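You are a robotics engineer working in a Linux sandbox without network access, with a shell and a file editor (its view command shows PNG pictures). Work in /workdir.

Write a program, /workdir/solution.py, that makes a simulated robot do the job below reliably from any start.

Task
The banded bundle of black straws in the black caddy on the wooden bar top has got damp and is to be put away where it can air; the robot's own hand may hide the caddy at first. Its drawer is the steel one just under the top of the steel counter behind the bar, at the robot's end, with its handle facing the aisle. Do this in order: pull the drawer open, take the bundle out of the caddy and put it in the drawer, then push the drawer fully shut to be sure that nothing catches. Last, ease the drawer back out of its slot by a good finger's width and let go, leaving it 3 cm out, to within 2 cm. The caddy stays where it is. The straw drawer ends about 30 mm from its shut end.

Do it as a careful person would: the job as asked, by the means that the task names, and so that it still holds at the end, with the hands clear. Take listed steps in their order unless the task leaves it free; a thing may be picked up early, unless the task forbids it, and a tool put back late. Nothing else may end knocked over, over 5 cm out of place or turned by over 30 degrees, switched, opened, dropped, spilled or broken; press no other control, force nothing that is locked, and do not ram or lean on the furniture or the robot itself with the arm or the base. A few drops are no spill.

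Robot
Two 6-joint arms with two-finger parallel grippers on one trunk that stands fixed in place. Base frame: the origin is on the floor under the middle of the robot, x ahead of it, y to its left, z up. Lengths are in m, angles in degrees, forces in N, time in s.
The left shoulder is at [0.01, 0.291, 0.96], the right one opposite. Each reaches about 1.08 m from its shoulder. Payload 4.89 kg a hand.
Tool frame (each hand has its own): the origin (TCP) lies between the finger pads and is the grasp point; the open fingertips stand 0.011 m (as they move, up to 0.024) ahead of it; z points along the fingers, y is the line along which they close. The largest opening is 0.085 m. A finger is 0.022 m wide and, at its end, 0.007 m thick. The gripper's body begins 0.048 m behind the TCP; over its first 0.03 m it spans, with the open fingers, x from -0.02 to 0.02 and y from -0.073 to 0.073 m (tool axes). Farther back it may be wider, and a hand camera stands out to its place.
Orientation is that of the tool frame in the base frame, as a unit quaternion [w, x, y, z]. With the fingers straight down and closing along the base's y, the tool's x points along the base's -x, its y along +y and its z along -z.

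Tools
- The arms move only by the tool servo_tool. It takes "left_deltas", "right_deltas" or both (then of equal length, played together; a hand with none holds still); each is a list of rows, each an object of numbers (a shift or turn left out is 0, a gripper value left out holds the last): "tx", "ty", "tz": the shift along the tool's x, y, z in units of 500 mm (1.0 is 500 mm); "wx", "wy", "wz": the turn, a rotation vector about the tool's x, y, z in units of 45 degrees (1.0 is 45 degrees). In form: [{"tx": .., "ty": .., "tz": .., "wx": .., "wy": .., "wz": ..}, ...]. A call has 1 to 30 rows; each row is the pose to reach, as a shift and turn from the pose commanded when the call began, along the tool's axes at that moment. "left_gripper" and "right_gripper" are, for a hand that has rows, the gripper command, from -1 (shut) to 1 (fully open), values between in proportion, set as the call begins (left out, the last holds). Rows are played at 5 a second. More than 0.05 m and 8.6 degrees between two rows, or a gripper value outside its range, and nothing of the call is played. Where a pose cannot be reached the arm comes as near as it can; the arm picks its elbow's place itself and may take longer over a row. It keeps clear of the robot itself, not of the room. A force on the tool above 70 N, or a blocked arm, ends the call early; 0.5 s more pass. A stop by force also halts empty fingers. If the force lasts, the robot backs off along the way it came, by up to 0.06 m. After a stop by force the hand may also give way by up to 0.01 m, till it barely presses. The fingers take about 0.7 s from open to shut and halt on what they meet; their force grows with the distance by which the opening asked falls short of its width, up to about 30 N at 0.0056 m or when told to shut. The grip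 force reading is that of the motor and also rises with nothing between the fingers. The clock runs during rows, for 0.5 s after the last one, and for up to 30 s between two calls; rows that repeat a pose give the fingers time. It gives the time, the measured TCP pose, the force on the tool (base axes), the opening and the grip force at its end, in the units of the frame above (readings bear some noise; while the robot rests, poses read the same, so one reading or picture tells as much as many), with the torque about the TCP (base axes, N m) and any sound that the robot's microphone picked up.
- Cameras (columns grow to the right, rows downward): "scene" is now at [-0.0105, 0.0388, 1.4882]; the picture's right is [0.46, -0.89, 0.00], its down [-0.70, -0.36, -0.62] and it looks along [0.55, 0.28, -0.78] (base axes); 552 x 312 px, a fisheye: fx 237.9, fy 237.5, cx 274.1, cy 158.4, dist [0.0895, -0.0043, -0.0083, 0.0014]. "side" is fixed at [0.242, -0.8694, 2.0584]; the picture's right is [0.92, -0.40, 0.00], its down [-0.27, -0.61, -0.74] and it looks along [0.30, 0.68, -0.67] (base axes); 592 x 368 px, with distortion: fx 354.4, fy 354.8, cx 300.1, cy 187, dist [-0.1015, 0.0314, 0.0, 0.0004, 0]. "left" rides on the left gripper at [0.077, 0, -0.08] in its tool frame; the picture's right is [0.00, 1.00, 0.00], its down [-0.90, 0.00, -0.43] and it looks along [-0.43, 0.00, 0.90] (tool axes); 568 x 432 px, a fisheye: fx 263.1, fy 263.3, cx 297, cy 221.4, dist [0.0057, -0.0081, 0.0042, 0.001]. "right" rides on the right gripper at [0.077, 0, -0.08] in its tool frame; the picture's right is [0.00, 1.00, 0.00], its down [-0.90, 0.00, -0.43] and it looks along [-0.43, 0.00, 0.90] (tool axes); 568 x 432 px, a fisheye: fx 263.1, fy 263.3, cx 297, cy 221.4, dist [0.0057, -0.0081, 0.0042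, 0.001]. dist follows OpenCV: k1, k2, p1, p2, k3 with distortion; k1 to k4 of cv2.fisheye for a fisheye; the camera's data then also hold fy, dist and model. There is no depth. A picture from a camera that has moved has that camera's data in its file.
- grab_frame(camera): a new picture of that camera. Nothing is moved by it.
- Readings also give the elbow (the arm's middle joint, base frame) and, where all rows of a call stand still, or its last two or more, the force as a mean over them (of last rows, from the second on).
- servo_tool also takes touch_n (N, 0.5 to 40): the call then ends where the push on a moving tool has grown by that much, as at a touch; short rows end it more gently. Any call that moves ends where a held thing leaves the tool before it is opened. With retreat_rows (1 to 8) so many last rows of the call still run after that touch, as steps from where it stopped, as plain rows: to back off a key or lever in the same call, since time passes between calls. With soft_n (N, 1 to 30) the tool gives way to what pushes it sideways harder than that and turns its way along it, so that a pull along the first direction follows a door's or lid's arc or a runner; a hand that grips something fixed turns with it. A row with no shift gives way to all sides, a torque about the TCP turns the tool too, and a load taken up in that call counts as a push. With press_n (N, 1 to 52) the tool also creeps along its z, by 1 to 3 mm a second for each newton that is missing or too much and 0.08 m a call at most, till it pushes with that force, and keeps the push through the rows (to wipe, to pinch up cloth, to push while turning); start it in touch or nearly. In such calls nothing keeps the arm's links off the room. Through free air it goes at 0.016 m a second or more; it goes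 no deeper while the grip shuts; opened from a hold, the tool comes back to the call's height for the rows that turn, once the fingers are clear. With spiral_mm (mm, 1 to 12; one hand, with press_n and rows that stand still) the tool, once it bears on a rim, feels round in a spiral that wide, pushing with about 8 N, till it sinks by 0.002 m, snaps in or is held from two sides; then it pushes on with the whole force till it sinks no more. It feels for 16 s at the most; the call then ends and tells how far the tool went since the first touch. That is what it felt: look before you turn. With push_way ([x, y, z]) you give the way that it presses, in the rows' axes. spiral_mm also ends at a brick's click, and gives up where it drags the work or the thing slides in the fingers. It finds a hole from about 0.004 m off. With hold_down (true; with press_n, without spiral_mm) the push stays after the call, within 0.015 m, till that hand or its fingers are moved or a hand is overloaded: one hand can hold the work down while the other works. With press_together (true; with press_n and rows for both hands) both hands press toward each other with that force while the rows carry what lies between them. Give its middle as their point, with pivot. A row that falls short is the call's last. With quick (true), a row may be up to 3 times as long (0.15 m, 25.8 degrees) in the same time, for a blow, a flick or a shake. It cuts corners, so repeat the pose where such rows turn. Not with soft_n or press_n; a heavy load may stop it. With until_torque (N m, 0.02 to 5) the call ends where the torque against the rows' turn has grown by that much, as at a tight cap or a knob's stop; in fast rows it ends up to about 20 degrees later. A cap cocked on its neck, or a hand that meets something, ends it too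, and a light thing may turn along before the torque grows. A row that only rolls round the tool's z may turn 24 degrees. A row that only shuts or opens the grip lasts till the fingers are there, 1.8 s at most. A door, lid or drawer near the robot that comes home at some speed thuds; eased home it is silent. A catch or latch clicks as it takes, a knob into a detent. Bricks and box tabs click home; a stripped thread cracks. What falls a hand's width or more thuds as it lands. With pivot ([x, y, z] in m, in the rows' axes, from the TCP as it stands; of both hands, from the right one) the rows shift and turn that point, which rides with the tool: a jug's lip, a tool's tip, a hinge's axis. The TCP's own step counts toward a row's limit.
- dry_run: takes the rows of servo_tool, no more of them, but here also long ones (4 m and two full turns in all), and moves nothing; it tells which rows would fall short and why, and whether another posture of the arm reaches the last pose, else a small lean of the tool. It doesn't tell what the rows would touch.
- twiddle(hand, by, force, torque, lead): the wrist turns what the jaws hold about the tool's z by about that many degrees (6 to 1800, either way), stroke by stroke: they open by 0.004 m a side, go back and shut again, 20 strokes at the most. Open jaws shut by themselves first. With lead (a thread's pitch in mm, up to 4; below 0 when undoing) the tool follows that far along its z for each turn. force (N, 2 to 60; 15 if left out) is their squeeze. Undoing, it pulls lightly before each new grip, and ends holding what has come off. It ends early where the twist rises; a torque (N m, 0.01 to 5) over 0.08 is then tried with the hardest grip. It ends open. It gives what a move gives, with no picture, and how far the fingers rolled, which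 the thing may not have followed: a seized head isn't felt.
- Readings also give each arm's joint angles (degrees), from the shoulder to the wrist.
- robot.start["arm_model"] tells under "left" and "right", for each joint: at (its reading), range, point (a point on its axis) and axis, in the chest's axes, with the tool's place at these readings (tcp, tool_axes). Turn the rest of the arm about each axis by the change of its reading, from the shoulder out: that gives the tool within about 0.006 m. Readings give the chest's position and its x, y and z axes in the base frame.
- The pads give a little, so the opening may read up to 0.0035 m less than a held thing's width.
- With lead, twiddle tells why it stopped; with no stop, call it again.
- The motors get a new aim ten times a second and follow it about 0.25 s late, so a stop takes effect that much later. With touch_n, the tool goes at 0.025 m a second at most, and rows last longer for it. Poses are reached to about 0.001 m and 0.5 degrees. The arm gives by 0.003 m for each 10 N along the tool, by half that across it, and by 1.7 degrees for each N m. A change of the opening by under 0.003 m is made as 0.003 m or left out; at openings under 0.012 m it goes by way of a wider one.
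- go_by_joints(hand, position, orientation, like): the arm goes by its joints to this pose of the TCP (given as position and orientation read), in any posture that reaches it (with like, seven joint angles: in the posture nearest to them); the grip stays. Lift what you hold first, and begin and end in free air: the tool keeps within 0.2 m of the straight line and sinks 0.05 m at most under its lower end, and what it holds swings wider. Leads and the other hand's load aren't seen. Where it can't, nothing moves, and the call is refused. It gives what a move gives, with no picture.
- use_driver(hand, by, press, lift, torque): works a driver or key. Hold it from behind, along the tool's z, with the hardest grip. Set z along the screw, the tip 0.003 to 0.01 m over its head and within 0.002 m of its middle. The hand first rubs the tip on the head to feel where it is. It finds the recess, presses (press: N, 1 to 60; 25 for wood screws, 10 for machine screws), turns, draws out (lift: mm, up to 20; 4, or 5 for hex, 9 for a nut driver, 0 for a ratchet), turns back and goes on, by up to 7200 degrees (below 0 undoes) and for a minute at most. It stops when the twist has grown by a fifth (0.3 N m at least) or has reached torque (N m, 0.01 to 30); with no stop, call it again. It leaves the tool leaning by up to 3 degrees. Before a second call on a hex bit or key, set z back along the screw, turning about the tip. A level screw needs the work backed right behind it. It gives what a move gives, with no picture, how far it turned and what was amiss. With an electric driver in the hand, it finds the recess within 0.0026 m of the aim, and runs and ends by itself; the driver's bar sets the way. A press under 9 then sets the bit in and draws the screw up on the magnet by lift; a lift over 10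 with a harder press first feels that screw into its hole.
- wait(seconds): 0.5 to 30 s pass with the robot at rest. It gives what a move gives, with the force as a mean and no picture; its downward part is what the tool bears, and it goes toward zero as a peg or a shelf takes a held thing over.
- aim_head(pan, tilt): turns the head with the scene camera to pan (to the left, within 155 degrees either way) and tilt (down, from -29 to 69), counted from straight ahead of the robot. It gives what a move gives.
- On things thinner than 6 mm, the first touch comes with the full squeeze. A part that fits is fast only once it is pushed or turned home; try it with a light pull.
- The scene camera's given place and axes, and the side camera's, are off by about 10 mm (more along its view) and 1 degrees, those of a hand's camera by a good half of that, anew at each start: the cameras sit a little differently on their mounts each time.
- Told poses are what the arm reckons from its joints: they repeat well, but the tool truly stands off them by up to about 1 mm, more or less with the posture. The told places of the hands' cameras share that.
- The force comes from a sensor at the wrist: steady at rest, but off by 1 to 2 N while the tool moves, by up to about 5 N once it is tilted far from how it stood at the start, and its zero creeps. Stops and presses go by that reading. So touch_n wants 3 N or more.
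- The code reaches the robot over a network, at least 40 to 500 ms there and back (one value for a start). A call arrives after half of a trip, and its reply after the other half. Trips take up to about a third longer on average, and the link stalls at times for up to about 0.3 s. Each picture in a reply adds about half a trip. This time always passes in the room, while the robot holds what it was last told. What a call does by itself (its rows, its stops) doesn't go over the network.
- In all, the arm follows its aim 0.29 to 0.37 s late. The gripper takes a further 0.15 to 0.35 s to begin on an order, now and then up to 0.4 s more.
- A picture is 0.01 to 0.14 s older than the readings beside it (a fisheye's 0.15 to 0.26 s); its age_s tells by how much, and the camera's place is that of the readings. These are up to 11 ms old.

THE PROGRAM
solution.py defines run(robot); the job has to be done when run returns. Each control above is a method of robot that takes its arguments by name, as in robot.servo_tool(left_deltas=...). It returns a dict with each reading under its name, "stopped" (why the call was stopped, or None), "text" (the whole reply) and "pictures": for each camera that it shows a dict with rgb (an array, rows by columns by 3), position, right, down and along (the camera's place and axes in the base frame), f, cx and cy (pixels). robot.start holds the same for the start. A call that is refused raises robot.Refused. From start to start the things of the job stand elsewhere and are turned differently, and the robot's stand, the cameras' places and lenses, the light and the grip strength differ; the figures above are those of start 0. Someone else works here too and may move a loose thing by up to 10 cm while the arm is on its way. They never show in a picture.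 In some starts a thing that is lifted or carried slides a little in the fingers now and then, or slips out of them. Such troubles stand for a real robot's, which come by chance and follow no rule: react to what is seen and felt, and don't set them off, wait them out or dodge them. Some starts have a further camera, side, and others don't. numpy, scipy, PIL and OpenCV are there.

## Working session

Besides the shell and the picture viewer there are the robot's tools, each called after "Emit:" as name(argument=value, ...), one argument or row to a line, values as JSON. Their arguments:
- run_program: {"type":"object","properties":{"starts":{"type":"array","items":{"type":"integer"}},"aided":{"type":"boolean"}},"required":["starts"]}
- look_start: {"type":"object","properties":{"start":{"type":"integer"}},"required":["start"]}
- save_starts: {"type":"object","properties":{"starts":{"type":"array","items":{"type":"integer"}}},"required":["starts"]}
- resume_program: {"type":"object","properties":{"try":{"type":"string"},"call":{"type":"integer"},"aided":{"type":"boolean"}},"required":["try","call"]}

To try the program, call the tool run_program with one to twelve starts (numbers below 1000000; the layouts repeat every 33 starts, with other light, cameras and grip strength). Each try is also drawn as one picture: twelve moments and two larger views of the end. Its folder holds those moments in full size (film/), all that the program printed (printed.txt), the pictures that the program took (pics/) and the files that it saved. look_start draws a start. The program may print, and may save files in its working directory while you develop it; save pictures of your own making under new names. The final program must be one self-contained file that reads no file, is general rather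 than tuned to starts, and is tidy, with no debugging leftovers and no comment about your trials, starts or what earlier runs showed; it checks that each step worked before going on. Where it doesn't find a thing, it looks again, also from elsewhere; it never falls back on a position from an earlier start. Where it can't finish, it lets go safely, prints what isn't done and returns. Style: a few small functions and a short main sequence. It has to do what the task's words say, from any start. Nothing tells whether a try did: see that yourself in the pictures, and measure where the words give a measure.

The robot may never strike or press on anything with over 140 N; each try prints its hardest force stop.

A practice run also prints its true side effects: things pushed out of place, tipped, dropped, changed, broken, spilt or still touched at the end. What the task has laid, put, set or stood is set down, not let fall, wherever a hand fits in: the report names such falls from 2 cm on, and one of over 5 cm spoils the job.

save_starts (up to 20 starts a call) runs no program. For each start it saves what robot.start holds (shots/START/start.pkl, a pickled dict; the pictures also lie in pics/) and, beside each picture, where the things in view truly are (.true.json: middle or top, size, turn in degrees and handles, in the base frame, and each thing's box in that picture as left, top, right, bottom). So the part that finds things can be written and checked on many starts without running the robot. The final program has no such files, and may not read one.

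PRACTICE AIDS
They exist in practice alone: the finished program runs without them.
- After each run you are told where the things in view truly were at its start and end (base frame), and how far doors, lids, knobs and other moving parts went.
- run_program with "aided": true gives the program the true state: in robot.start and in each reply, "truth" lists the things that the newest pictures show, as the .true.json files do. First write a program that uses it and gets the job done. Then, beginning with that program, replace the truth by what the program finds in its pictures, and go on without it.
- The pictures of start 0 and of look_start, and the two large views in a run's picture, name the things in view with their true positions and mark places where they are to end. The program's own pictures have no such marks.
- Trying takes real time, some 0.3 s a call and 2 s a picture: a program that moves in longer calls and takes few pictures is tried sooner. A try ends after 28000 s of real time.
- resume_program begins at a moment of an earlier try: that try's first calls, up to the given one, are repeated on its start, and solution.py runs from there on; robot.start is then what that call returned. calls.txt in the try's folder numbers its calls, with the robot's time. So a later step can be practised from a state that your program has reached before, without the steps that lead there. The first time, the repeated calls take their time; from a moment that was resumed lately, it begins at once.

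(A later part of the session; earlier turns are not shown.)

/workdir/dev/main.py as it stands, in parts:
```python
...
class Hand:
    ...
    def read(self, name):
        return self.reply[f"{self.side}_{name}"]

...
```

Emit:
run_program(
  starts=[77,78,79,80,81,82,83,84,85,102,103,105],
)

```text
start 77: the program ran to its end; ended at 152 s after 64 calls; force stops 0; side effects: none; picture: runs/033_start77/film.png
truly, at the start (base frame, m): straw drawer middle [0.62, 0.082, 0.755], slid to 0.0 (shut 0.0, open 0.36); banded straw bundle middle [0.889, 0.545, 1.209], turned -179.0 degrees
truly, at the end (base frame, m): straw drawer middle [0.62, 0.054, 0.755], slid to 0.0283 (shut 0.0, open 0.36); banded straw bundle middle [0.608, 0.163, 0.738], turned -88.0 degrees; tea light middle [0.651, 0.002, 0.727], turned -178.0 degrees; tea light middle [0.59, 0.001, 0.727], turned -176.0 degrees; tea light middle [0.71, 0.001, 0.727], turned -180.0 degrees; tea light middle [0.53, 0.002, 0.727], turned 172.0 degrees; tea light middle [0.77, 0.002, 0.727], turned -176.0 degrees; tea light middle [0.471, 0.002, 0.727], turned 179.0 degrees; bar towel middle [0.604, 0.12, 0.881], its own corners [[0.661, 0.221, 0.881], [0.658, 0.22, 0.883], [0.657, 0.021, 0.883], [0.659, 0.02, 0.881]], 55% lying open; tea light middle [0.65, 0.091, 0.727], turned -178.0 degrees; tea light middle [0.59, 0.091, 0.727], turned -177.0 degrees; tea light middle [0.71, 0.091, 0.727], turned -173.0 degrees; tea light middle [0.531, 0.092, 0.727], turned -177.0 degrees; glasswasher power button middle [0.9, -0.094, 0.641], slid to -0.0 (shut 0.0, open 0.002); tea light middle [0.77, 0.091, 0.727], turned 179.0 degrees; tea light middle [0.47, 0.092, 0.727], turned -180.0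 degrees
truly, parts that move: straw drawer slides from 0 (shut) to 360 (open) mm: 0 at the start, 0 to 353.4 on the way, 28.3 at the end; glasswasher program dial turns from 0 (shut) to 240 (open) degrees: 0 at the start, 0 to 0 on the way, 0 at the end; glasswasher power button slides from 0 (shut) to 2 (open) mm: -0 at the start, -0 to -0 on the way, -0 at the end; cleaning cupboard door turns from 0 (shut) to 100 (open) degrees: 0 at the start, 0 to 0 on the way, 0 at the end

start 78: the program ran to its end; ended at 150 s after 67 calls; force stops 0; side effects: none; picture: runs/033_start78/film.png
truly, at the start (base frame, m): straw drawer middle [0.62, 0.082, 0.755], slid to 0.0 (shut 0.0, open 0.36); banded straw bundle middle [0.921, 0.478, 1.209], turned -179.0 degrees
truly, at the end (base frame, m): straw drawer middle [0.62, 0.055, 0.755], slid to 0.0278 (shut 0.0, open 0.36); banded straw bundle middle [0.625, 0.177, 0.738], turned 88.0 degrees; tea light middle [0.651, 0.002, 0.727], turned -178.0 degrees; tea light middle [0.71, 0.001, 0.727], turned -180.0 degrees; tea light middle [0.59, 0.001, 0.727], turned -176.0 degrees; tea light middle [0.77, 0.002, 0.727], turned -176.0 degrees; tea light middle [0.53, 0.002, 0.727], turned 172.0 degrees; bar towel middle [0.604, 0.12, 0.881], its own corners [[0.661, 0.221, 0.881], [0.658, 0.22, 0.883], [0.657, 0.021, 0.883], [0.659, 0.02, 0.881]], 55% lying open; tea light middle [0.471, 0.002, 0.727], turned 179.0 degrees; tea light middle [0.65, 0.091, 0.727], turned -178.0 degrees; tea light middle [0.71, 0.091, 0.727], turned -173.0 degrees; glasswasher power button middle [0.9, -0.094, 0.641], slid to -0.0 (shut 0.0, open 0.002); tea light middle [0.59, 0.092, 0.727], turned -177.0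 degrees; tea light middle [0.77, 0.092, 0.727], turned 179.0 degrees; tea light middle [0.531, 0.093, 0.727], turned -177.0 degrees; tea light middle [0.47, 0.092, 0.727], turned -180.0 degrees
truly, parts that move: straw drawer slides from 0 (shut) to 360 (open) mm: 0 at the start, 0 to 354.5 on the way, 27.8 at the end; glasswasher program dial turns from 0 (shut) to 240 (open) degrees: 0 at the start, 0 to 0 on the way, 0 at the end; glasswasher power button slides from 0 (shut) to 2 (open) mm: -0 at the start, -0 to -0 on the way, -0 at the end; cleaning cupboard door turns from 0 (shut) to 100 (open) degrees: 0 at the start, 0 to 0 on the way, 0 at the end

start 79: the program ran to its end; ended at 150 s after 65 calls; force stops 0; side effects: none; picture: runs/033_start79/film.png
truly, at the start (base frame, m): straw drawer middle [0.67, 0.133, 0.755], slid to 0.0 (shut 0.0, open 0.36); banded straw bundle middle [0.938, 0.484, 1.209], turned -179.0 degrees
truly, at the end (base frame, m): straw drawer middle [0.67, 0.105, 0.755], slid to 0.0281 (shut 0.0, open 0.36); banded straw bundle middle [0.666, 0.223, 0.738], turned 89.0 degrees; tea light middle [0.701, 0.052, 0.727], turned -178.0 degrees; tea light middle [0.76, 0.051, 0.727], turned -180.0 degrees; tea light middle [0.64, 0.051, 0.727], turned -176.0 degrees; tea light middle [0.58, 0.052, 0.727], turned 173.0 degrees; tea light middle [0.82, 0.053, 0.727], turned -176.0 degrees; bar towel middle [0.654, 0.17, 0.881], its own corners [[0.711, 0.271, 0.881], [0.708, 0.271, 0.883], [0.707, 0.071, 0.883], [0.709, 0.071, 0.881]], 55% lying open; tea light middle [0.521, 0.052, 0.727], turned 179.0 degrees; tea light middle [0.7, 0.141, 0.727], turned -178.0 degrees; tea light middle [0.76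, 0.141, 0.727], turned -173.0 degrees; tea light middle [0.64, 0.142, 0.727], turned -177.0 degrees; tea light middle [0.82, 0.142, 0.727], turned 179.0 degrees; tea light middle [0.58, 0.142, 0.727], turned -177.0 degrees; tea light middle [0.52, 0.142, 0.727], turned -180.0 degrees; glasswasher program dial middle [1.05, -0.052, 0.647], turned to 0.0 degrees (shut 0.0, open 240.0)
truly, parts that move: straw drawer slides from 0 (shut) to 360 (open) mm: 0 at the start, 0 to 353 on the way, 28.1 at the end; glasswasher program dial turns from 0 (shut) to 240 (open) degrees: 0 at the start, 0 to 0 on the way, 0 at the end; glasswasher power button slides from 0 (shut) to 2 (open) mm: -0 at the start, -0 to -0 on the way, -0 at the end; cleaning cupboard door turns from 0 (shut) to 100 (open) degrees: 0 at the start, 0 to 0 on the way, 0 at the end

start 80: the program ran to its end; ended at 144 s after 67 calls; force stops 0; side effects: none; picture: runs/033_start80/film.png
truly, at the start (base frame, m): straw drawer middle [0.52, 0.182, 0.755], slid to 0.0 (shut 0.0, open 0.36); banded straw bundle middle [0.965, 0.578, 1.209], turned -179.0 degrees
truly, at the end (base frame, m): straw drawer middle [0.52, 0.154, 0.755], slid to 0.0285 (shut 0.0, open 0.36); banded straw bundle middle [0.519, 0.261, 0.738], turned -88.0 degrees; tea light middle [0.551, 0.102, 0.727], turned -178.0 degrees; tea light middle [0.61, 0.1, 0.727], turned -180.0 degrees; tea light middle [0.49, 0.1, 0.727], turned -176.0 degrees; tea light middle [0.67, 0.102, 0.727], turned -176.0 degrees; tea light middle [0.431, 0.102, 0.727], turned 172.0 degrees; tea light middle [0.371, 0.102, 0.727], turned 179.0 degrees; bar towel middle [0.504, 0.22, 0.881], its own corners [[0.561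, 0.321, 0.881], [0.558, 0.32, 0.883], [0.557, 0.121, 0.883], [0.559, 0.12, 0.881]], 55% lying open; tea light middle [0.55, 0.191, 0.727], turned -178.0 degrees; tea light middle [0.61, 0.191, 0.727], turned -173.0 degrees; tea light middle [0.49, 0.191, 0.727], turned -177.0 degrees; tea light middle [0.67, 0.191, 0.727], turned 179.0 degrees; tea light middle [0.431, 0.192, 0.727], turned -177.0 degrees; tea light middle [0.37, 0.192, 0.727], turned -180.0 degrees; glasswasher program dial middle [0.9, -0.003, 0.647], turned to 0.0 degrees (shut 0.0, open 240.0)
truly, parts that move: straw drawer slides from 0 (shut) to 360 (open) mm: 0 at the start, 0 to 351.9 on the way, 28.5 at the end; glasswasher program dial turns from 0 (shut) to 240 (open) degrees: 0 at the start, 0 to 0 on the way, 0 at the end; glasswasher power button slides from 0 (shut) to 2 (open) mm: -0 at the start, -0 to -0 on the way, -0 at the end; cleaning cupboard door turns from 0 (shut) to 100 (open) degrees: 0 at the start, 0 to 0 on the way, 0 at the end

start 81: the program ran to its end; ended at 141 s after 66 calls; force stops 0; side effects: none; picture: runs/033_start81/film.png
truly, at the start (base frame, m): straw drawer middle [0.67, 0.082, 0.755], slid to 0.0 (shut 0.0, open 0.36); banded straw bundle middle [0.939, 0.576, 1.209], turned -179.0 degrees
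truly, at the end (base frame, m): straw drawer middle [0.67, 0.054, 0.755], slid to 0.0284 (shut 0.0, open 0.36); banded straw bundle middle [0.676, 0.16, 0.738], turned -88.0 degrees; tea light middle [0.701, 0.002, 0.727], turned -178.0 degrees; tea light middle [0.76, 0.0, 0.727], turned -180.0 degrees; tea light middle [0.64, 0.0, 0.727], turned -176.0 degrees; tea light middle [0.82, 0.002, 0.727], turned -176.0 degrees; tea light middle [0.58, 0.002, 0.727], turned 172.0 degrees; bar towel middle [0.654, 0.12, 0.881], its own corners [[0.711, 0.221, 0.881], [0.708, 0.22, 0.883], [0.707, 0.021, 0.883], [0.709, 0.02, 0.881]], 55% lying open; tea light middle [0.521, 0.002, 0.727], turned 179.0 degrees; tea light middle [0.7, 0.091, 0.727], turned -178.0 degrees; tea light middle [0.76, 0.091, 0.727], turned -173.0 degrees; tea light middle [0.64, 0.091, 0.727], turned -177.0 degrees; tea light middle [0.82, 0.091, 0.727], turned 179.0 degrees; tea light middle [0.581, 0.092, 0.727], turned -177.0 degrees; tea light middle [0.52, 0.092, 0.727], turned -180.0 degrees; glasswasher program dial middle [1.05, -0.103, 0.647], turned to 0.0 degrees (shut 0.0, open 240.0)
truly, parts that move: straw drawer slides from 0 (shut) to 360 (open) mm: 0 at the start, 0 to 352.6 on the way, 28.4 at the end; glasswasher program dial turns from 0 (shut) to 240 (open) degrees: 0 at the start, 0 to 0 on the way, 0 at the end; glasswasher power button slides from 0 (shut) to 2 (open) mm: -0 at the start, -0 to -0 on the way, -0 at the end; cleaning cupboard door turns from 0 (shut) to 100 (open) degrees: 0 at the start, 0 to 0 on the way, 0 at the end

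start 82: the program ran to its end; ended at 140 s after 65 calls; force stops 0; side effects: none; picture: runs/033_start82/film.png
truly, at the start (base frame, m): straw drawer middle [0.72, 0.132, 0.755], slid to 0.0 (shut 0.0, open 0.36); banded straw bundle middle [0.922, 0.528, 1.209], turned -179.0 degrees
truly, at the end (base frame, m): straw drawer middle [0.72, 0.105, 0.755], slid to 0.0277 (shut 0.0, open 0.36); banded straw bundle middle [0.714, 0.21, 0.738], turned -89.0 degrees; tea light middle [0.751, 0.052, 0.727], turned -178.0 degrees; tea light middle [0.69, 0.051, 0.727], turned -176.0 degrees; tea light middle [0.81, 0.051, 0.727], turned -180.0 degrees; tea light middle [0.631, 0.052, 0.727], turned 172.0 degrees; tea light middle [0.87, 0.053, 0.727], turned -176.0 degrees; bar towel middle [0.704, 0.17, 0.881], its own corners [[0.761, 0.271, 0.881], [0.758, 0.27, 0.883], [0.757, 0.071, 0.883], [0.759, 0.07, 0.881]], 55% lying open; tea light middle [0.571, 0.052, 0.727], turned 179.0 degrees; tea light middle [0.75, 0.141, 0.727], turned -178.0 degrees; tea light middle [0.69, 0.142, 0.727], turned -177.0 degrees; tea light middle [0.81, 0.141, 0.727], turned -173.0 degrees; tea light middle [0.631, 0.143, 0.727], turned -177.0 degrees; tea light middle [0.87, 0.142, 0.727], turned 179.0 degrees; tea light middle [0.57, 0.142, 0.727], turned -180.0 degrees; glasswasher program dial middle [1.1, -0.053, 0.647], turned to 0.0 degrees (shut 0.0, open 240.0)
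truly, parts that move: straw drawer slides from 0 (shut) to 360 (open) mm: 0 at the start, 0 to 352 on the way, 27.7 at the end; glasswasher program dial turns from 0 (shut) to 240 (open) degrees: 0 at the start, 0 to 0 on the way, 0 at the end; glasswasher power button slides from 0 (shut) to 2 (open) mm: -0 at the start, -0 to -0 on the way, -0 at the end; cleaning cupboard door turns from 0 (shut) to 100 (open) degrees: 0 at the start, 0 to 0 on the way, 0 at the end

start 83: the program ran to its end; ended at 157 s after 69 calls; force stops 0; side effects: none; picture: runs/033_start83/film.png
truly, at the start (base frame, m): straw drawer middle [0.57, 0.132, 0.755], slid to 0.0 (shut 0.0, open 0.36); banded straw bundle middle [0.839, 0.696, 1.209], turned -179.0 degrees
truly, at the end (base frame, m): straw drawer middle [0.57, 0.104, 0.755], slid to 0.0279 (shut 0.0, open 0.36); banded straw bundle middle [0.568, 0.22, 0.738], turned -89.0 degrees; tea light middle [0.601, 0.052, 0.727], turned -178.0 degrees; tea light middle [0.66, 0.051, 0.727], turned -180.0 degrees; tea light middle [0.54, 0.051, 0.727], turned -176.0 degrees; tea light middle [0.72, 0.052, 0.727], turned -176.0 degrees; tea light middle [0.481, 0.052, 0.727], turned 172.0 degrees; bar towel middle [0.554, 0.17, 0.881], its own corners [[0.611, 0.271, 0.881], [0.608, 0.27, 0.883], [0.607, 0.071, 0.883], [0.609, 0.07, 0.881]], 55% lying open; tea light middle [0.421, 0.052, 0.727], turned 179.0 degrees; tea light middle [0.6, 0.141, 0.727], turned -178.0 degrees; tea light middle [0.66, 0.141, 0.727], turned -173.0 degrees; tea light middle [0.54, 0.141, 0.727], turned -177.0 degrees; glasswasher power button middle [0.85, -0.044, 0.641], slid to -0.0 (shut 0.0, open 0.002);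 tea light middle [0.72, 0.142, 0.727], turned 179.0 degrees; tea light middle [0.481, 0.142, 0.727], turned -177.0 degrees; tea light middle [0.42, 0.142, 0.727], turned -180.0 degrees
truly, parts that move: straw drawer slides from 0 (shut) to 360 (open) mm: 0 at the start, 0 to 353.3 on the way, 27.9 at the end; glasswasher program dial turns from 0 (shut) to 240 (open) degrees: 0 at the start, 0 to 0 on the way, 0 at the end; glasswasher power button slides from 0 (shut) to 2 (open) mm: -0 at the start, -0 to -0 on the way, -0 at the end; cleaning cupboard door turns from 0 (shut) to 100 (open) degrees: 0 at the start, 0 to 0 on the way, 0 at the end

start 84: the program ran to its end; ended at 286 s after 122 calls; force stops 0; side effects: none; picture: runs/033_start84/film.png
truly, at the start (base frame, m): straw drawer middle [0.72, 0.082, 0.755], slid to 0.0 (shut 0.0, open 0.36); banded straw bundle middle [0.884, 0.478, 1.209], turned -179.0 degrees
truly, at the end (base frame, m): straw drawer middle [0.72, 0.054, 0.755], slid to 0.0283 (shut 0.0, open 0.36); banded straw bundle middle [0.663, 0.165, 0.738], turned -90.0 degrees; tea light middle [0.751, 0.002, 0.727], turned -178.0 degrees; tea light middle [0.81, 0.0, 0.727], turned -180.0 degrees; tea light middle [0.69, 0.0, 0.727], turned -176.0 degrees; tea light middle [0.87, 0.002, 0.727], turned -176.0 degrees; tea light middle [0.63, 0.002, 0.727], turned 172.0 degrees; bar towel middle [0.704, 0.12, 0.881], its own corners [[0.761, 0.221, 0.881], [0.758, 0.22, 0.883], [0.757, 0.021, 0.883], [0.759, 0.02, 0.881]], 55% lying open; tea light middle [0.571, 0.002, 0.727], turned 179.0 degrees; tea light middle [0.75, 0.091, 0.727], turned -178.0 degrees; tea light middle [0.81, 0.091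, 0.727], turned -173.0 degrees; tea light middle [0.69, 0.091, 0.727], turned -177.0 degrees; tea light middle [0.87, 0.091, 0.727], turned 179.0 degrees; tea light middle [0.631, 0.092, 0.727], turned -177.0 degrees; tea light middle [0.57, 0.092, 0.727], turned -180.0 degrees; glasswasher program dial middle [1.1, -0.103, 0.647], turned to 0.0 degrees (shut 0.0, open 240.0)
truly, parts that move: straw drawer slides from 0 (shut) to 360 (open) mm: 0 at the start, 0 to 352.8 on the way, 28.3 at the end; glasswasher program dial turns from 0 (shut) to 240 (open) degrees: 0 at the start, 0 to 0 on the way, 0 at the end; glasswasher power button slides from 0 (shut) to 2 (open) mm: -0 at the start, -0 to -0 on the way, -0 at the end; cleaning cupboard door turns from 0 (shut) to 100 (open) degrees: 0 at the start, 0 to 0 on the way, 0 at the end

start 85: the program ran to its end; ended at 170 s after 71 calls; force stops 0; side effects: none; picture: runs/033_start85/film.png
truly, at the start (base frame, m): straw drawer middle [0.67, 0.032, 0.755], slid to 0.0 (shut 0.0, open 0.36); banded straw bundle middle [0.815, 0.428, 1.209], turned -179.0 degrees
truly, at the end (base frame, m): straw drawer middle [0.67, 0.004, 0.755], slid to 0.0283 (shut 0.0, open 0.36); banded straw bundle middle [0.664, 0.109, 0.738], turned 89.0 degrees; tea light middle [0.701, -0.048, 0.727], turned -178.0 degrees; tea light middle [0.76, -0.049, 0.727], turned -180.0 degrees; tea light middle [0.64, -0.049, 0.727], turned -176.0 degrees; tea light middle [0.82, -0.048, 0.727], turned -176.0 degrees; tea light middle [0.58, -0.048, 0.727], turned 172.0 degrees; tea light middle [0.521, -0.048, 0.727], turned 179.0 degrees; bar towel middle [0.654, 0.07, 0.881], its own corners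 [[0.711, 0.171, 0.881], [0.708, 0.17, 0.883], [0.707, -0.029, 0.883], [0.709, -0.03, 0.881]], 55% lying open; tea light middle [0.7, 0.041, 0.727], turned -178.0 degrees; tea light middle [0.76, 0.041, 0.727], turned -173.0 degrees; tea light middle [0.64, 0.041, 0.727], turned -177.0 degrees; tea light middle [0.82, 0.041, 0.727], turned 179.0 degrees; tea light middle [0.58, 0.042, 0.727], turned -177.0 degrees; tea light middle [0.52, 0.042, 0.727], turned -180.0 degrees; glasswasher program dial middle [1.05, -0.153, 0.647], turned to 0.0 degrees (shut 0.0, open 240.0)
truly, parts that move: straw drawer slides from 0 (shut) to 360 (open) mm: 0 at the start, 0 to 352 on the way, 28.3 at the end; glasswasher program dial turns from 0 (shut) to 240 (open) degrees: 0 at the start, 0 to 0 on the way, 0 at the end; glasswasher power button slides from 0 (shut) to 2 (open) mm: -0 at the start, -0 to -0 on the way, -0 at the end; cleaning cupboard door turns from 0 (shut) to 100 (open) degrees: 0 at the start, 0 to 0 on the way, 0 at the end

start 102: the program ran to its end; ended at 366 s after 160 calls; force stops 0; side effects: none; picture: runs/033_start102/film.png
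truly, at the start (base frame, m): straw drawer middle [0.52, 0.183, 0.755], slid to 0.0 (shut 0.0, open 0.36); banded straw bundle middle [0.646, 0.579, 1.209], turned -179.0 degrees
truly, at the end (base frame, m): straw drawer middle [0.52, 0.155, 0.755], slid to 0.0277 (shut 0.0, open 0.36); banded straw bundle middle [0.447, 0.264, 0.738], turned -90.0 degrees; tea light middle [0.551, 0.103, 0.727], turned -178.0 degrees; tea light middle [0.49, 0.101, 0.727], turned -176.0 degrees; tea light middle [0.61, 0.102, 0.727], turned -180.0 degrees; tea light middle [0.43, 0.103, 0.727], turned 173.0 degrees; tea light middle [0.67, 0.103, 0.727], turned -176.0 degrees; tea light middle [0.371, 0.103, 0.727], turned 179.0 degrees; bar towel middle [0.502, 0.226, 0.881], its own corners [[0.561, 0.325, 0.881], [0.558, 0.325, 0.883], [0.553, 0.126, 0.883], [0.555, 0.125, 0.881]], 55% lying open; tea light middle [0.55, 0.192, 0.727], turned -178.0 degrees; tea light middle [0.49, 0.192, 0.727], turned -177.0 degrees; tea light middle [0.61, 0.192, 0.727], turned -173.0 degrees; tea light middle [0.43, 0.193, 0.727], turned -177.0 degrees; tea light middle [0.67, 0.192, 0.727], turned 179.0 degrees; tea light middle [0.37, 0.192, 0.727], turned -180.0 degrees; glasswasher program dial middle [0.9, -0.002, 0.647], turned to 0.0 degrees (shut 0.0, open 240.0)
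truly, parts that move: straw drawer slides from 0 (shut) to 360 (open) mm: 0 at the start, 0 to 353.2 on the way, 27.7 at the end; glasswasher program dial turns from 0 (shut) to 240 (open) degrees: 0 at the start, 0 to 0 on the way, 0 at the end; glasswasher power button slides from 0 (shut) to 2 (open) mm: -0 at the start, -0 to -0 on the way, -0 at the end; cleaning cupboard door turns from 0 (shut) to 100 (open) degrees: 0 at the start, 0 to 0 on the way, 0 at the end

start 103: the program ran to its end; ended at 154 s after 71 calls; force stops 0; side effects: none; picture: runs/033_start103/film.png
truly, at the start (base frame, m): straw drawer middle [0.57, 0.332, 0.755], slid to 0.0 (shut 0.0, open 0.36); banded straw bundle middle [0.839, 0.895, 1.209], turned -179.0 degrees
truly, at the end (base frame, m): straw drawer middle [0.57, 0.305, 0.755], slid to 0.0274 (shut 0.0, open 0.36); banded straw bundle middle [0.577, 0.413, 0.738], turned -89.0 degrees; tea light middle [0.601, 0.253, 0.727], turned -178.0 degrees; tea light middle [0.66, 0.251, 0.727], turned -180.0 degrees; tea light middle [0.54, 0.251, 0.727], turned -176.0 degrees; tea light middle [0.72, 0.253, 0.727], turned -176.0 degrees; tea light middle [0.481, 0.253, 0.727], turned 172.0 degrees; bar towel middle [0.554, 0.37, 0.881], its own corners [[0.611, 0.471, 0.881], [0.608, 0.47, 0.883], [0.607, 0.271, 0.883], [0.609, 0.27, 0.881]], 55% lying open; tea light middle [0.421, 0.253, 0.727], turned 179.0 degrees; tea light middle [0.601, 0.342, 0.727], turned -178.0 degrees; tea light middle [0.66, 0.342, 0.727], turned -173.0 degrees; tea light middle [0.54, 0.342, 0.727], turned -177.0 degrees; tea light middle [0.72, 0.342, 0.727], turned 179.0 degrees; tea light middle [0.481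, 0.343, 0.727], turned -177.0 degrees; tea light middle [0.42, 0.343, 0.727], turned -180.0 degrees; glasswasher program dial middle [0.95, 0.147, 0.647], turned to 0.0 degrees (shut 0.0, open 240.0)
truly, parts that move: straw drawer slides from 0 (shut) to 360 (open) mm: 0 at the start, 0 to 353.4 on the way, 27.4 at the end; glasswasher program dial turns from 0 (shut) to 240 (open) degrees: 0 at the start, 0 to 0 on the way, 0 at the end; glasswasher power button slides from 0 (shut) to 2 (open) mm: -0 at the start, -0 to -0 on the way, -0 at the end; cleaning cupboard door turns from 0 (shut) to 100 (open) degrees: 0 at the start, 0 to 0 on the way, 0 at the end

start 105: the program ran to its end; ended at 163 s after 73 calls; force stops 0; side effects: none; picture: runs/033_start105/film.png
truly, at the start (base frame, m): straw drawer middle [0.57, 0.232, 0.755], slid to 0.0 (shut 0.0, open 0.36); banded straw bundle middle [0.839, 0.816, 1.209], turned -179.0 degrees
truly, at the end (base frame, m): straw drawer middle [0.57, 0.205, 0.755], slid to 0.0278 (shut 0.0, open 0.36); banded straw bundle middle [0.57, 0.318, 0.738], turned -89.0 degrees; tea light middle [0.601, 0.152, 0.727], turned -178.0 degrees; tea light middle [0.66, 0.151, 0.727], turned -180.0 degrees; tea light middle [0.54, 0.151, 0.727], turned -176.0 degrees; tea light middle [0.72, 0.152, 0.727], turned -176.0 degrees; tea light middle [0.481, 0.152, 0.727], turned 172.0 degrees; bar towel middle [0.554, 0.27, 0.881], its own corners [[0.611, 0.371, 0.881], [0.608, 0.37, 0.883], [0.607, 0.171, 0.883], [0.609, 0.17, 0.881]], 55% lying open; tea light middle [0.421, 0.152, 0.727], turned 179.0 degrees; tea light middle [0.601, 0.241, 0.727], turned -178.0 degrees; tea light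 middle [0.66, 0.241, 0.727], turned -173.0 degrees; tea light middle [0.54, 0.242, 0.727], turned -177.0 degrees; tea light middle [0.72, 0.242, 0.727], turned 179.0 degrees; tea light middle [0.481, 0.243, 0.727], turned -177.0 degrees; tea light middle [0.42, 0.242, 0.727], turned -180.0 degrees; glasswasher program dial middle [0.95, 0.047, 0.647], turned to 0.0 degrees (shut 0.0, open 240.0)
truly, parts that move: straw drawer slides from 0 (shut) to 360 (open) mm: 0 at the start, 0 to 353.2 on the way, 27.8 at the end; glasswasher program dial turns from 0 (shut) to 240 (open) degrees: 0 at the start, 0 to 0 on the way, 0 at the end; glasswasher power button slides from 0 (shut) to 2 (open) mm: -0 at the start, -0 to -0 on the way, -0 at the end; cleaning cupboard door turns from 0 (shut) to 100 (open) degrees: 0 at the start, 0 to 0 on the way, 0 at the end
```

View /workdir/runs/033_start84/film.png

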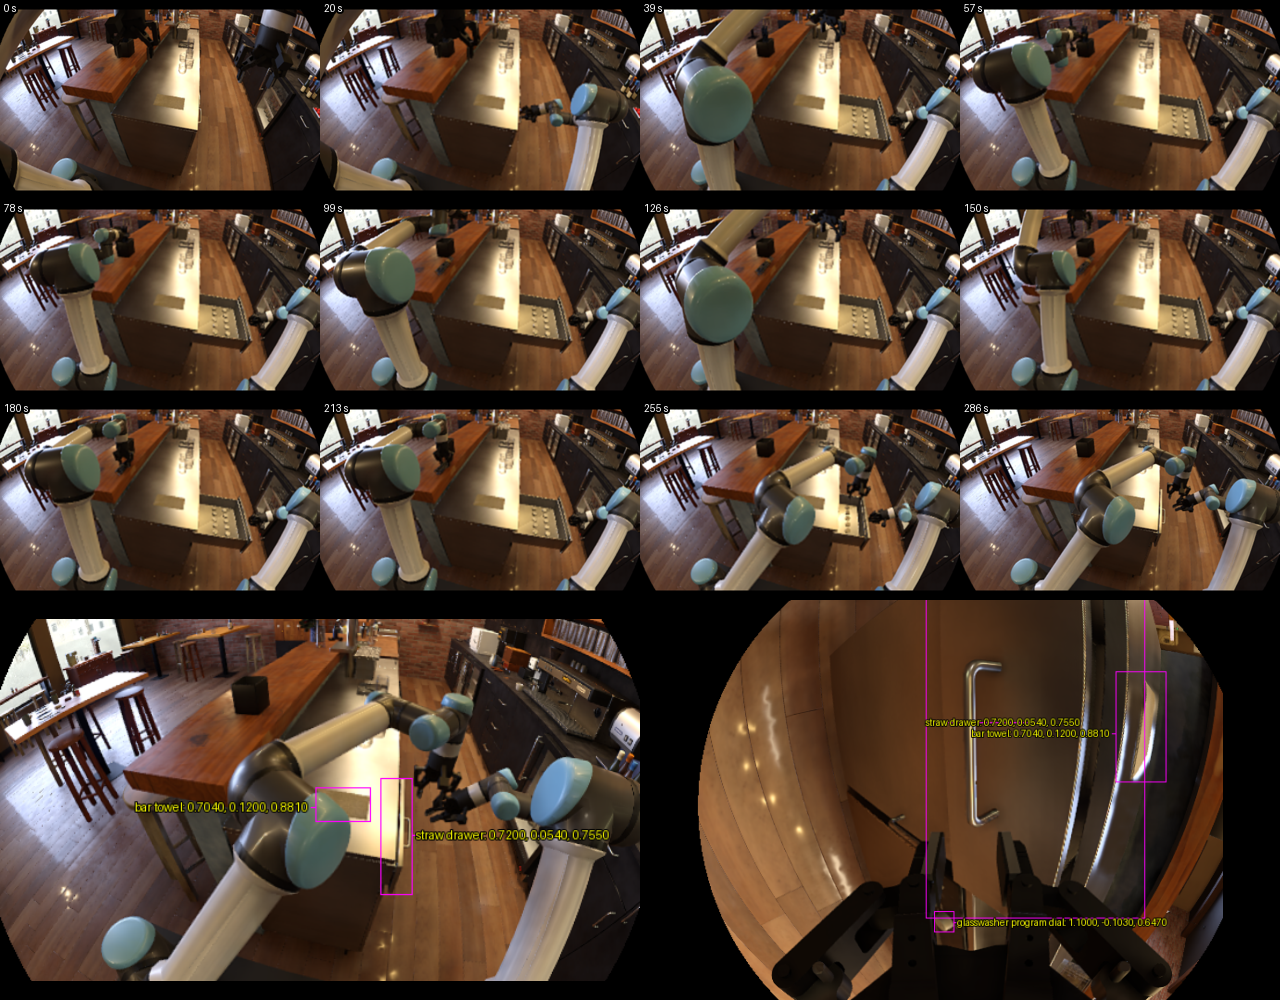

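View /workdir/runs/033_start102/film.png

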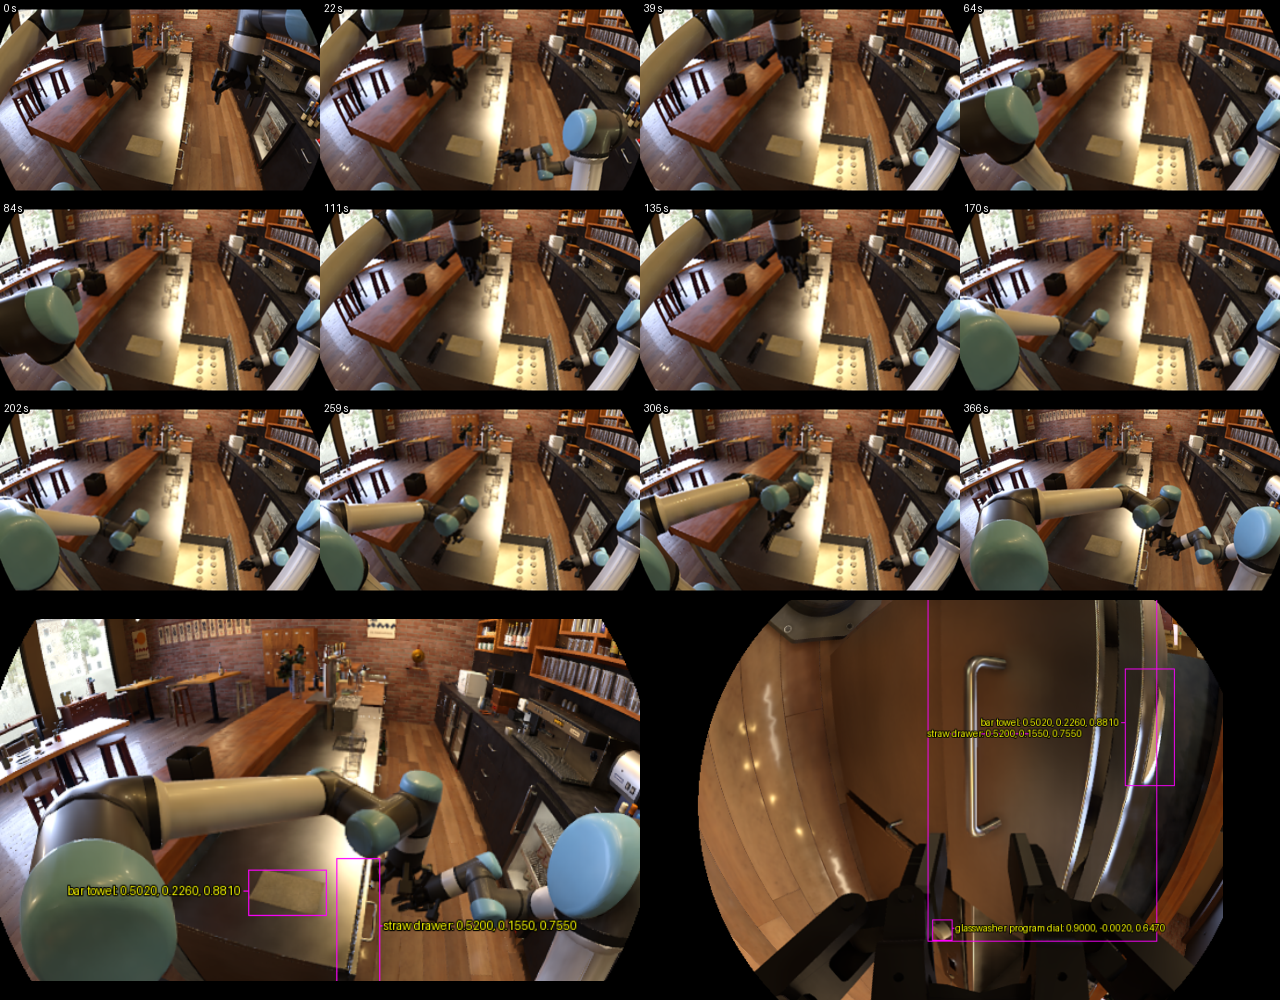

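```bash
cd /workdir/runs; md5sum ../solution.py ../dev/main.py 033_start84/solution.py; cat 033_start*/printed.txt | wc -c; for s in 84 102; do echo "== $s"; awk '{printf "%s:%s%s ", $1,int($2),($4=="grab_frame"?"G":"")}' 033_start$s/calls.txt; echo; ls 033_start$s/pics | grep 'left.png' | tr '\n' ' '; echo; done
```

```text
f49cff08733adf16cd43381c5f46ad05  ../solution.py
f49cff08733adf16cd43381c5f46ad05  ../dev/main.py
f49cff08733adf16cd43381c5f46ad05  033_start84/solution.py
0
== 84
1:3 2:3G 3:5 4:6G 5:9 6:10G 7:12 8:12G 9:15 10:17 11:20 12:21 13:23 14:26 15:31 16:35 17:35G 18:39 19:41 20:45 21:45G 22:47 23:48G 24:51 25:51G 26:53 27:54G 28:57 29:57G 30:59 31:62 32:64 33:66 34:69 35:71 36:73 37:75 38:78 39:80 40:82 41:85 42:87 43:89 44:93 45:95 46:97 47:99 48:102 49:105 50:109 51:109G 52:112 53:112G 54:115 55:115G 56:118 57:118G 58:124 59:126 60:128 61:128G 62:132 63:134 64:137 65:137G 66:141 67:143 68:146 69:146G 70:150 71:150G 72:152 73:154 74:161 75:166 76:168 77:170 78:171 79:172 80:174 81:177 82:179 83:181 84:184 85:186 86:188 87:190 88:192 89:195 90:197 91:199 92:202 93:204 94:206 95:208 96:211 97:213 98:215 99:218 100:220 101:224 102:227 103:230 104:232 105:236 106:241 107:243 108:246 109:247 110:247G 111:254 112:261 113:264 114:271 115:273 116:276 117:279 118:281 119:282 120:283G 121:285 122:285G 
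000_left.png 022_left.png 028_left.png 030_left.png 033_left.png 035_left.png 038_left.png 067_left.png 070_left.png 072_left.png 074_left.png 080_left.png 085_left.png 090_left.png 093_left.png 140_left.png 
== 102
1:3 2:3G 3:6 4:6G 5:10 6:11G 7:13 8:13G 9:16 10:18 11:21 12:22 13:24 14:27 15:32 16:35 17:36G 18:39 19:41 20:45 21:45G 22:48 23:48G 24:51 25:51G 26:54 27:54G 28:57 29:57G 30:59 31:62 32:64 33:66 34:68 35:70 36:73 37:75 38:77 39:79 40:82 41:84 42:86 43:88 44:91 45:93 46:95 47:97 48:100 49:103 50:105 51:107 52:111 53:114 54:118 55:119G 56:121 57:121G 58:124 59:125G 60:127 61:127G 62:133 63:135 64:137 65:137G 66:141 67:141G 68:143 69:145 70:152 71:157 72:158 73:161 74:162 75:163 76:165 77:168 78:170 79:172 80:174 81:176 82:179 83:181 84:183 85:186 86:188 87:190 88:193 89:195 90:197 91:200 92:202 93:204 94:206 95:208 96:210 97:213 98:214 99:218 100:221 101:225 102:225G 103:227 104:228G 105:230 106:231G 107:233 108:233G 109:239 110:241 111:243 112:244G 113:247 114:248G 115:249 116:252 117:259 118:263 119:264 120:267 121:268 122:269 123:271 124:274 125:276 126:278 127:280 128:282 129:285 130:287 131:289 132:291 133:293 134:296 135:298 136:300 137:302 138:306 139:308 140:310 141:312 142:315 143:318 144:322 145:324 146:326 147:328 148:328G 149:335 150:342 151:345 152:351 153:353 154:356 155:359 156:361 157:363 158:363G 159:365 160:365G 
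000_left.png 023_left.png 029_left.png 031_left.png 034_left.png 036_left.png 039_left.png 074_left.png 076_left.png 078_left.png 081_left.png 086_left.png 088_left.png 131_left.png 134_left.png 136_left.png 138_left.png 143_left.png 145_left.png 184_left.png 
```

```bash
cd /workdir && md5sum solution.py dev/main.py && python3 -c "import ast;ast.parse(open('solution.py').read());print('parses')" && wc -l solution.py && grep -nE "open\(|pickle|truth|imwrite|imread|np\.load|np\.save" solution.py; echo "grep rc=$?"
```

```text
f49cff08733adf16cd43381c5f46ad05  solution.py
f49cff08733adf16cd43381c5f46ad05  dev/main.py
parses
519 solution.py
grep rc=1
```

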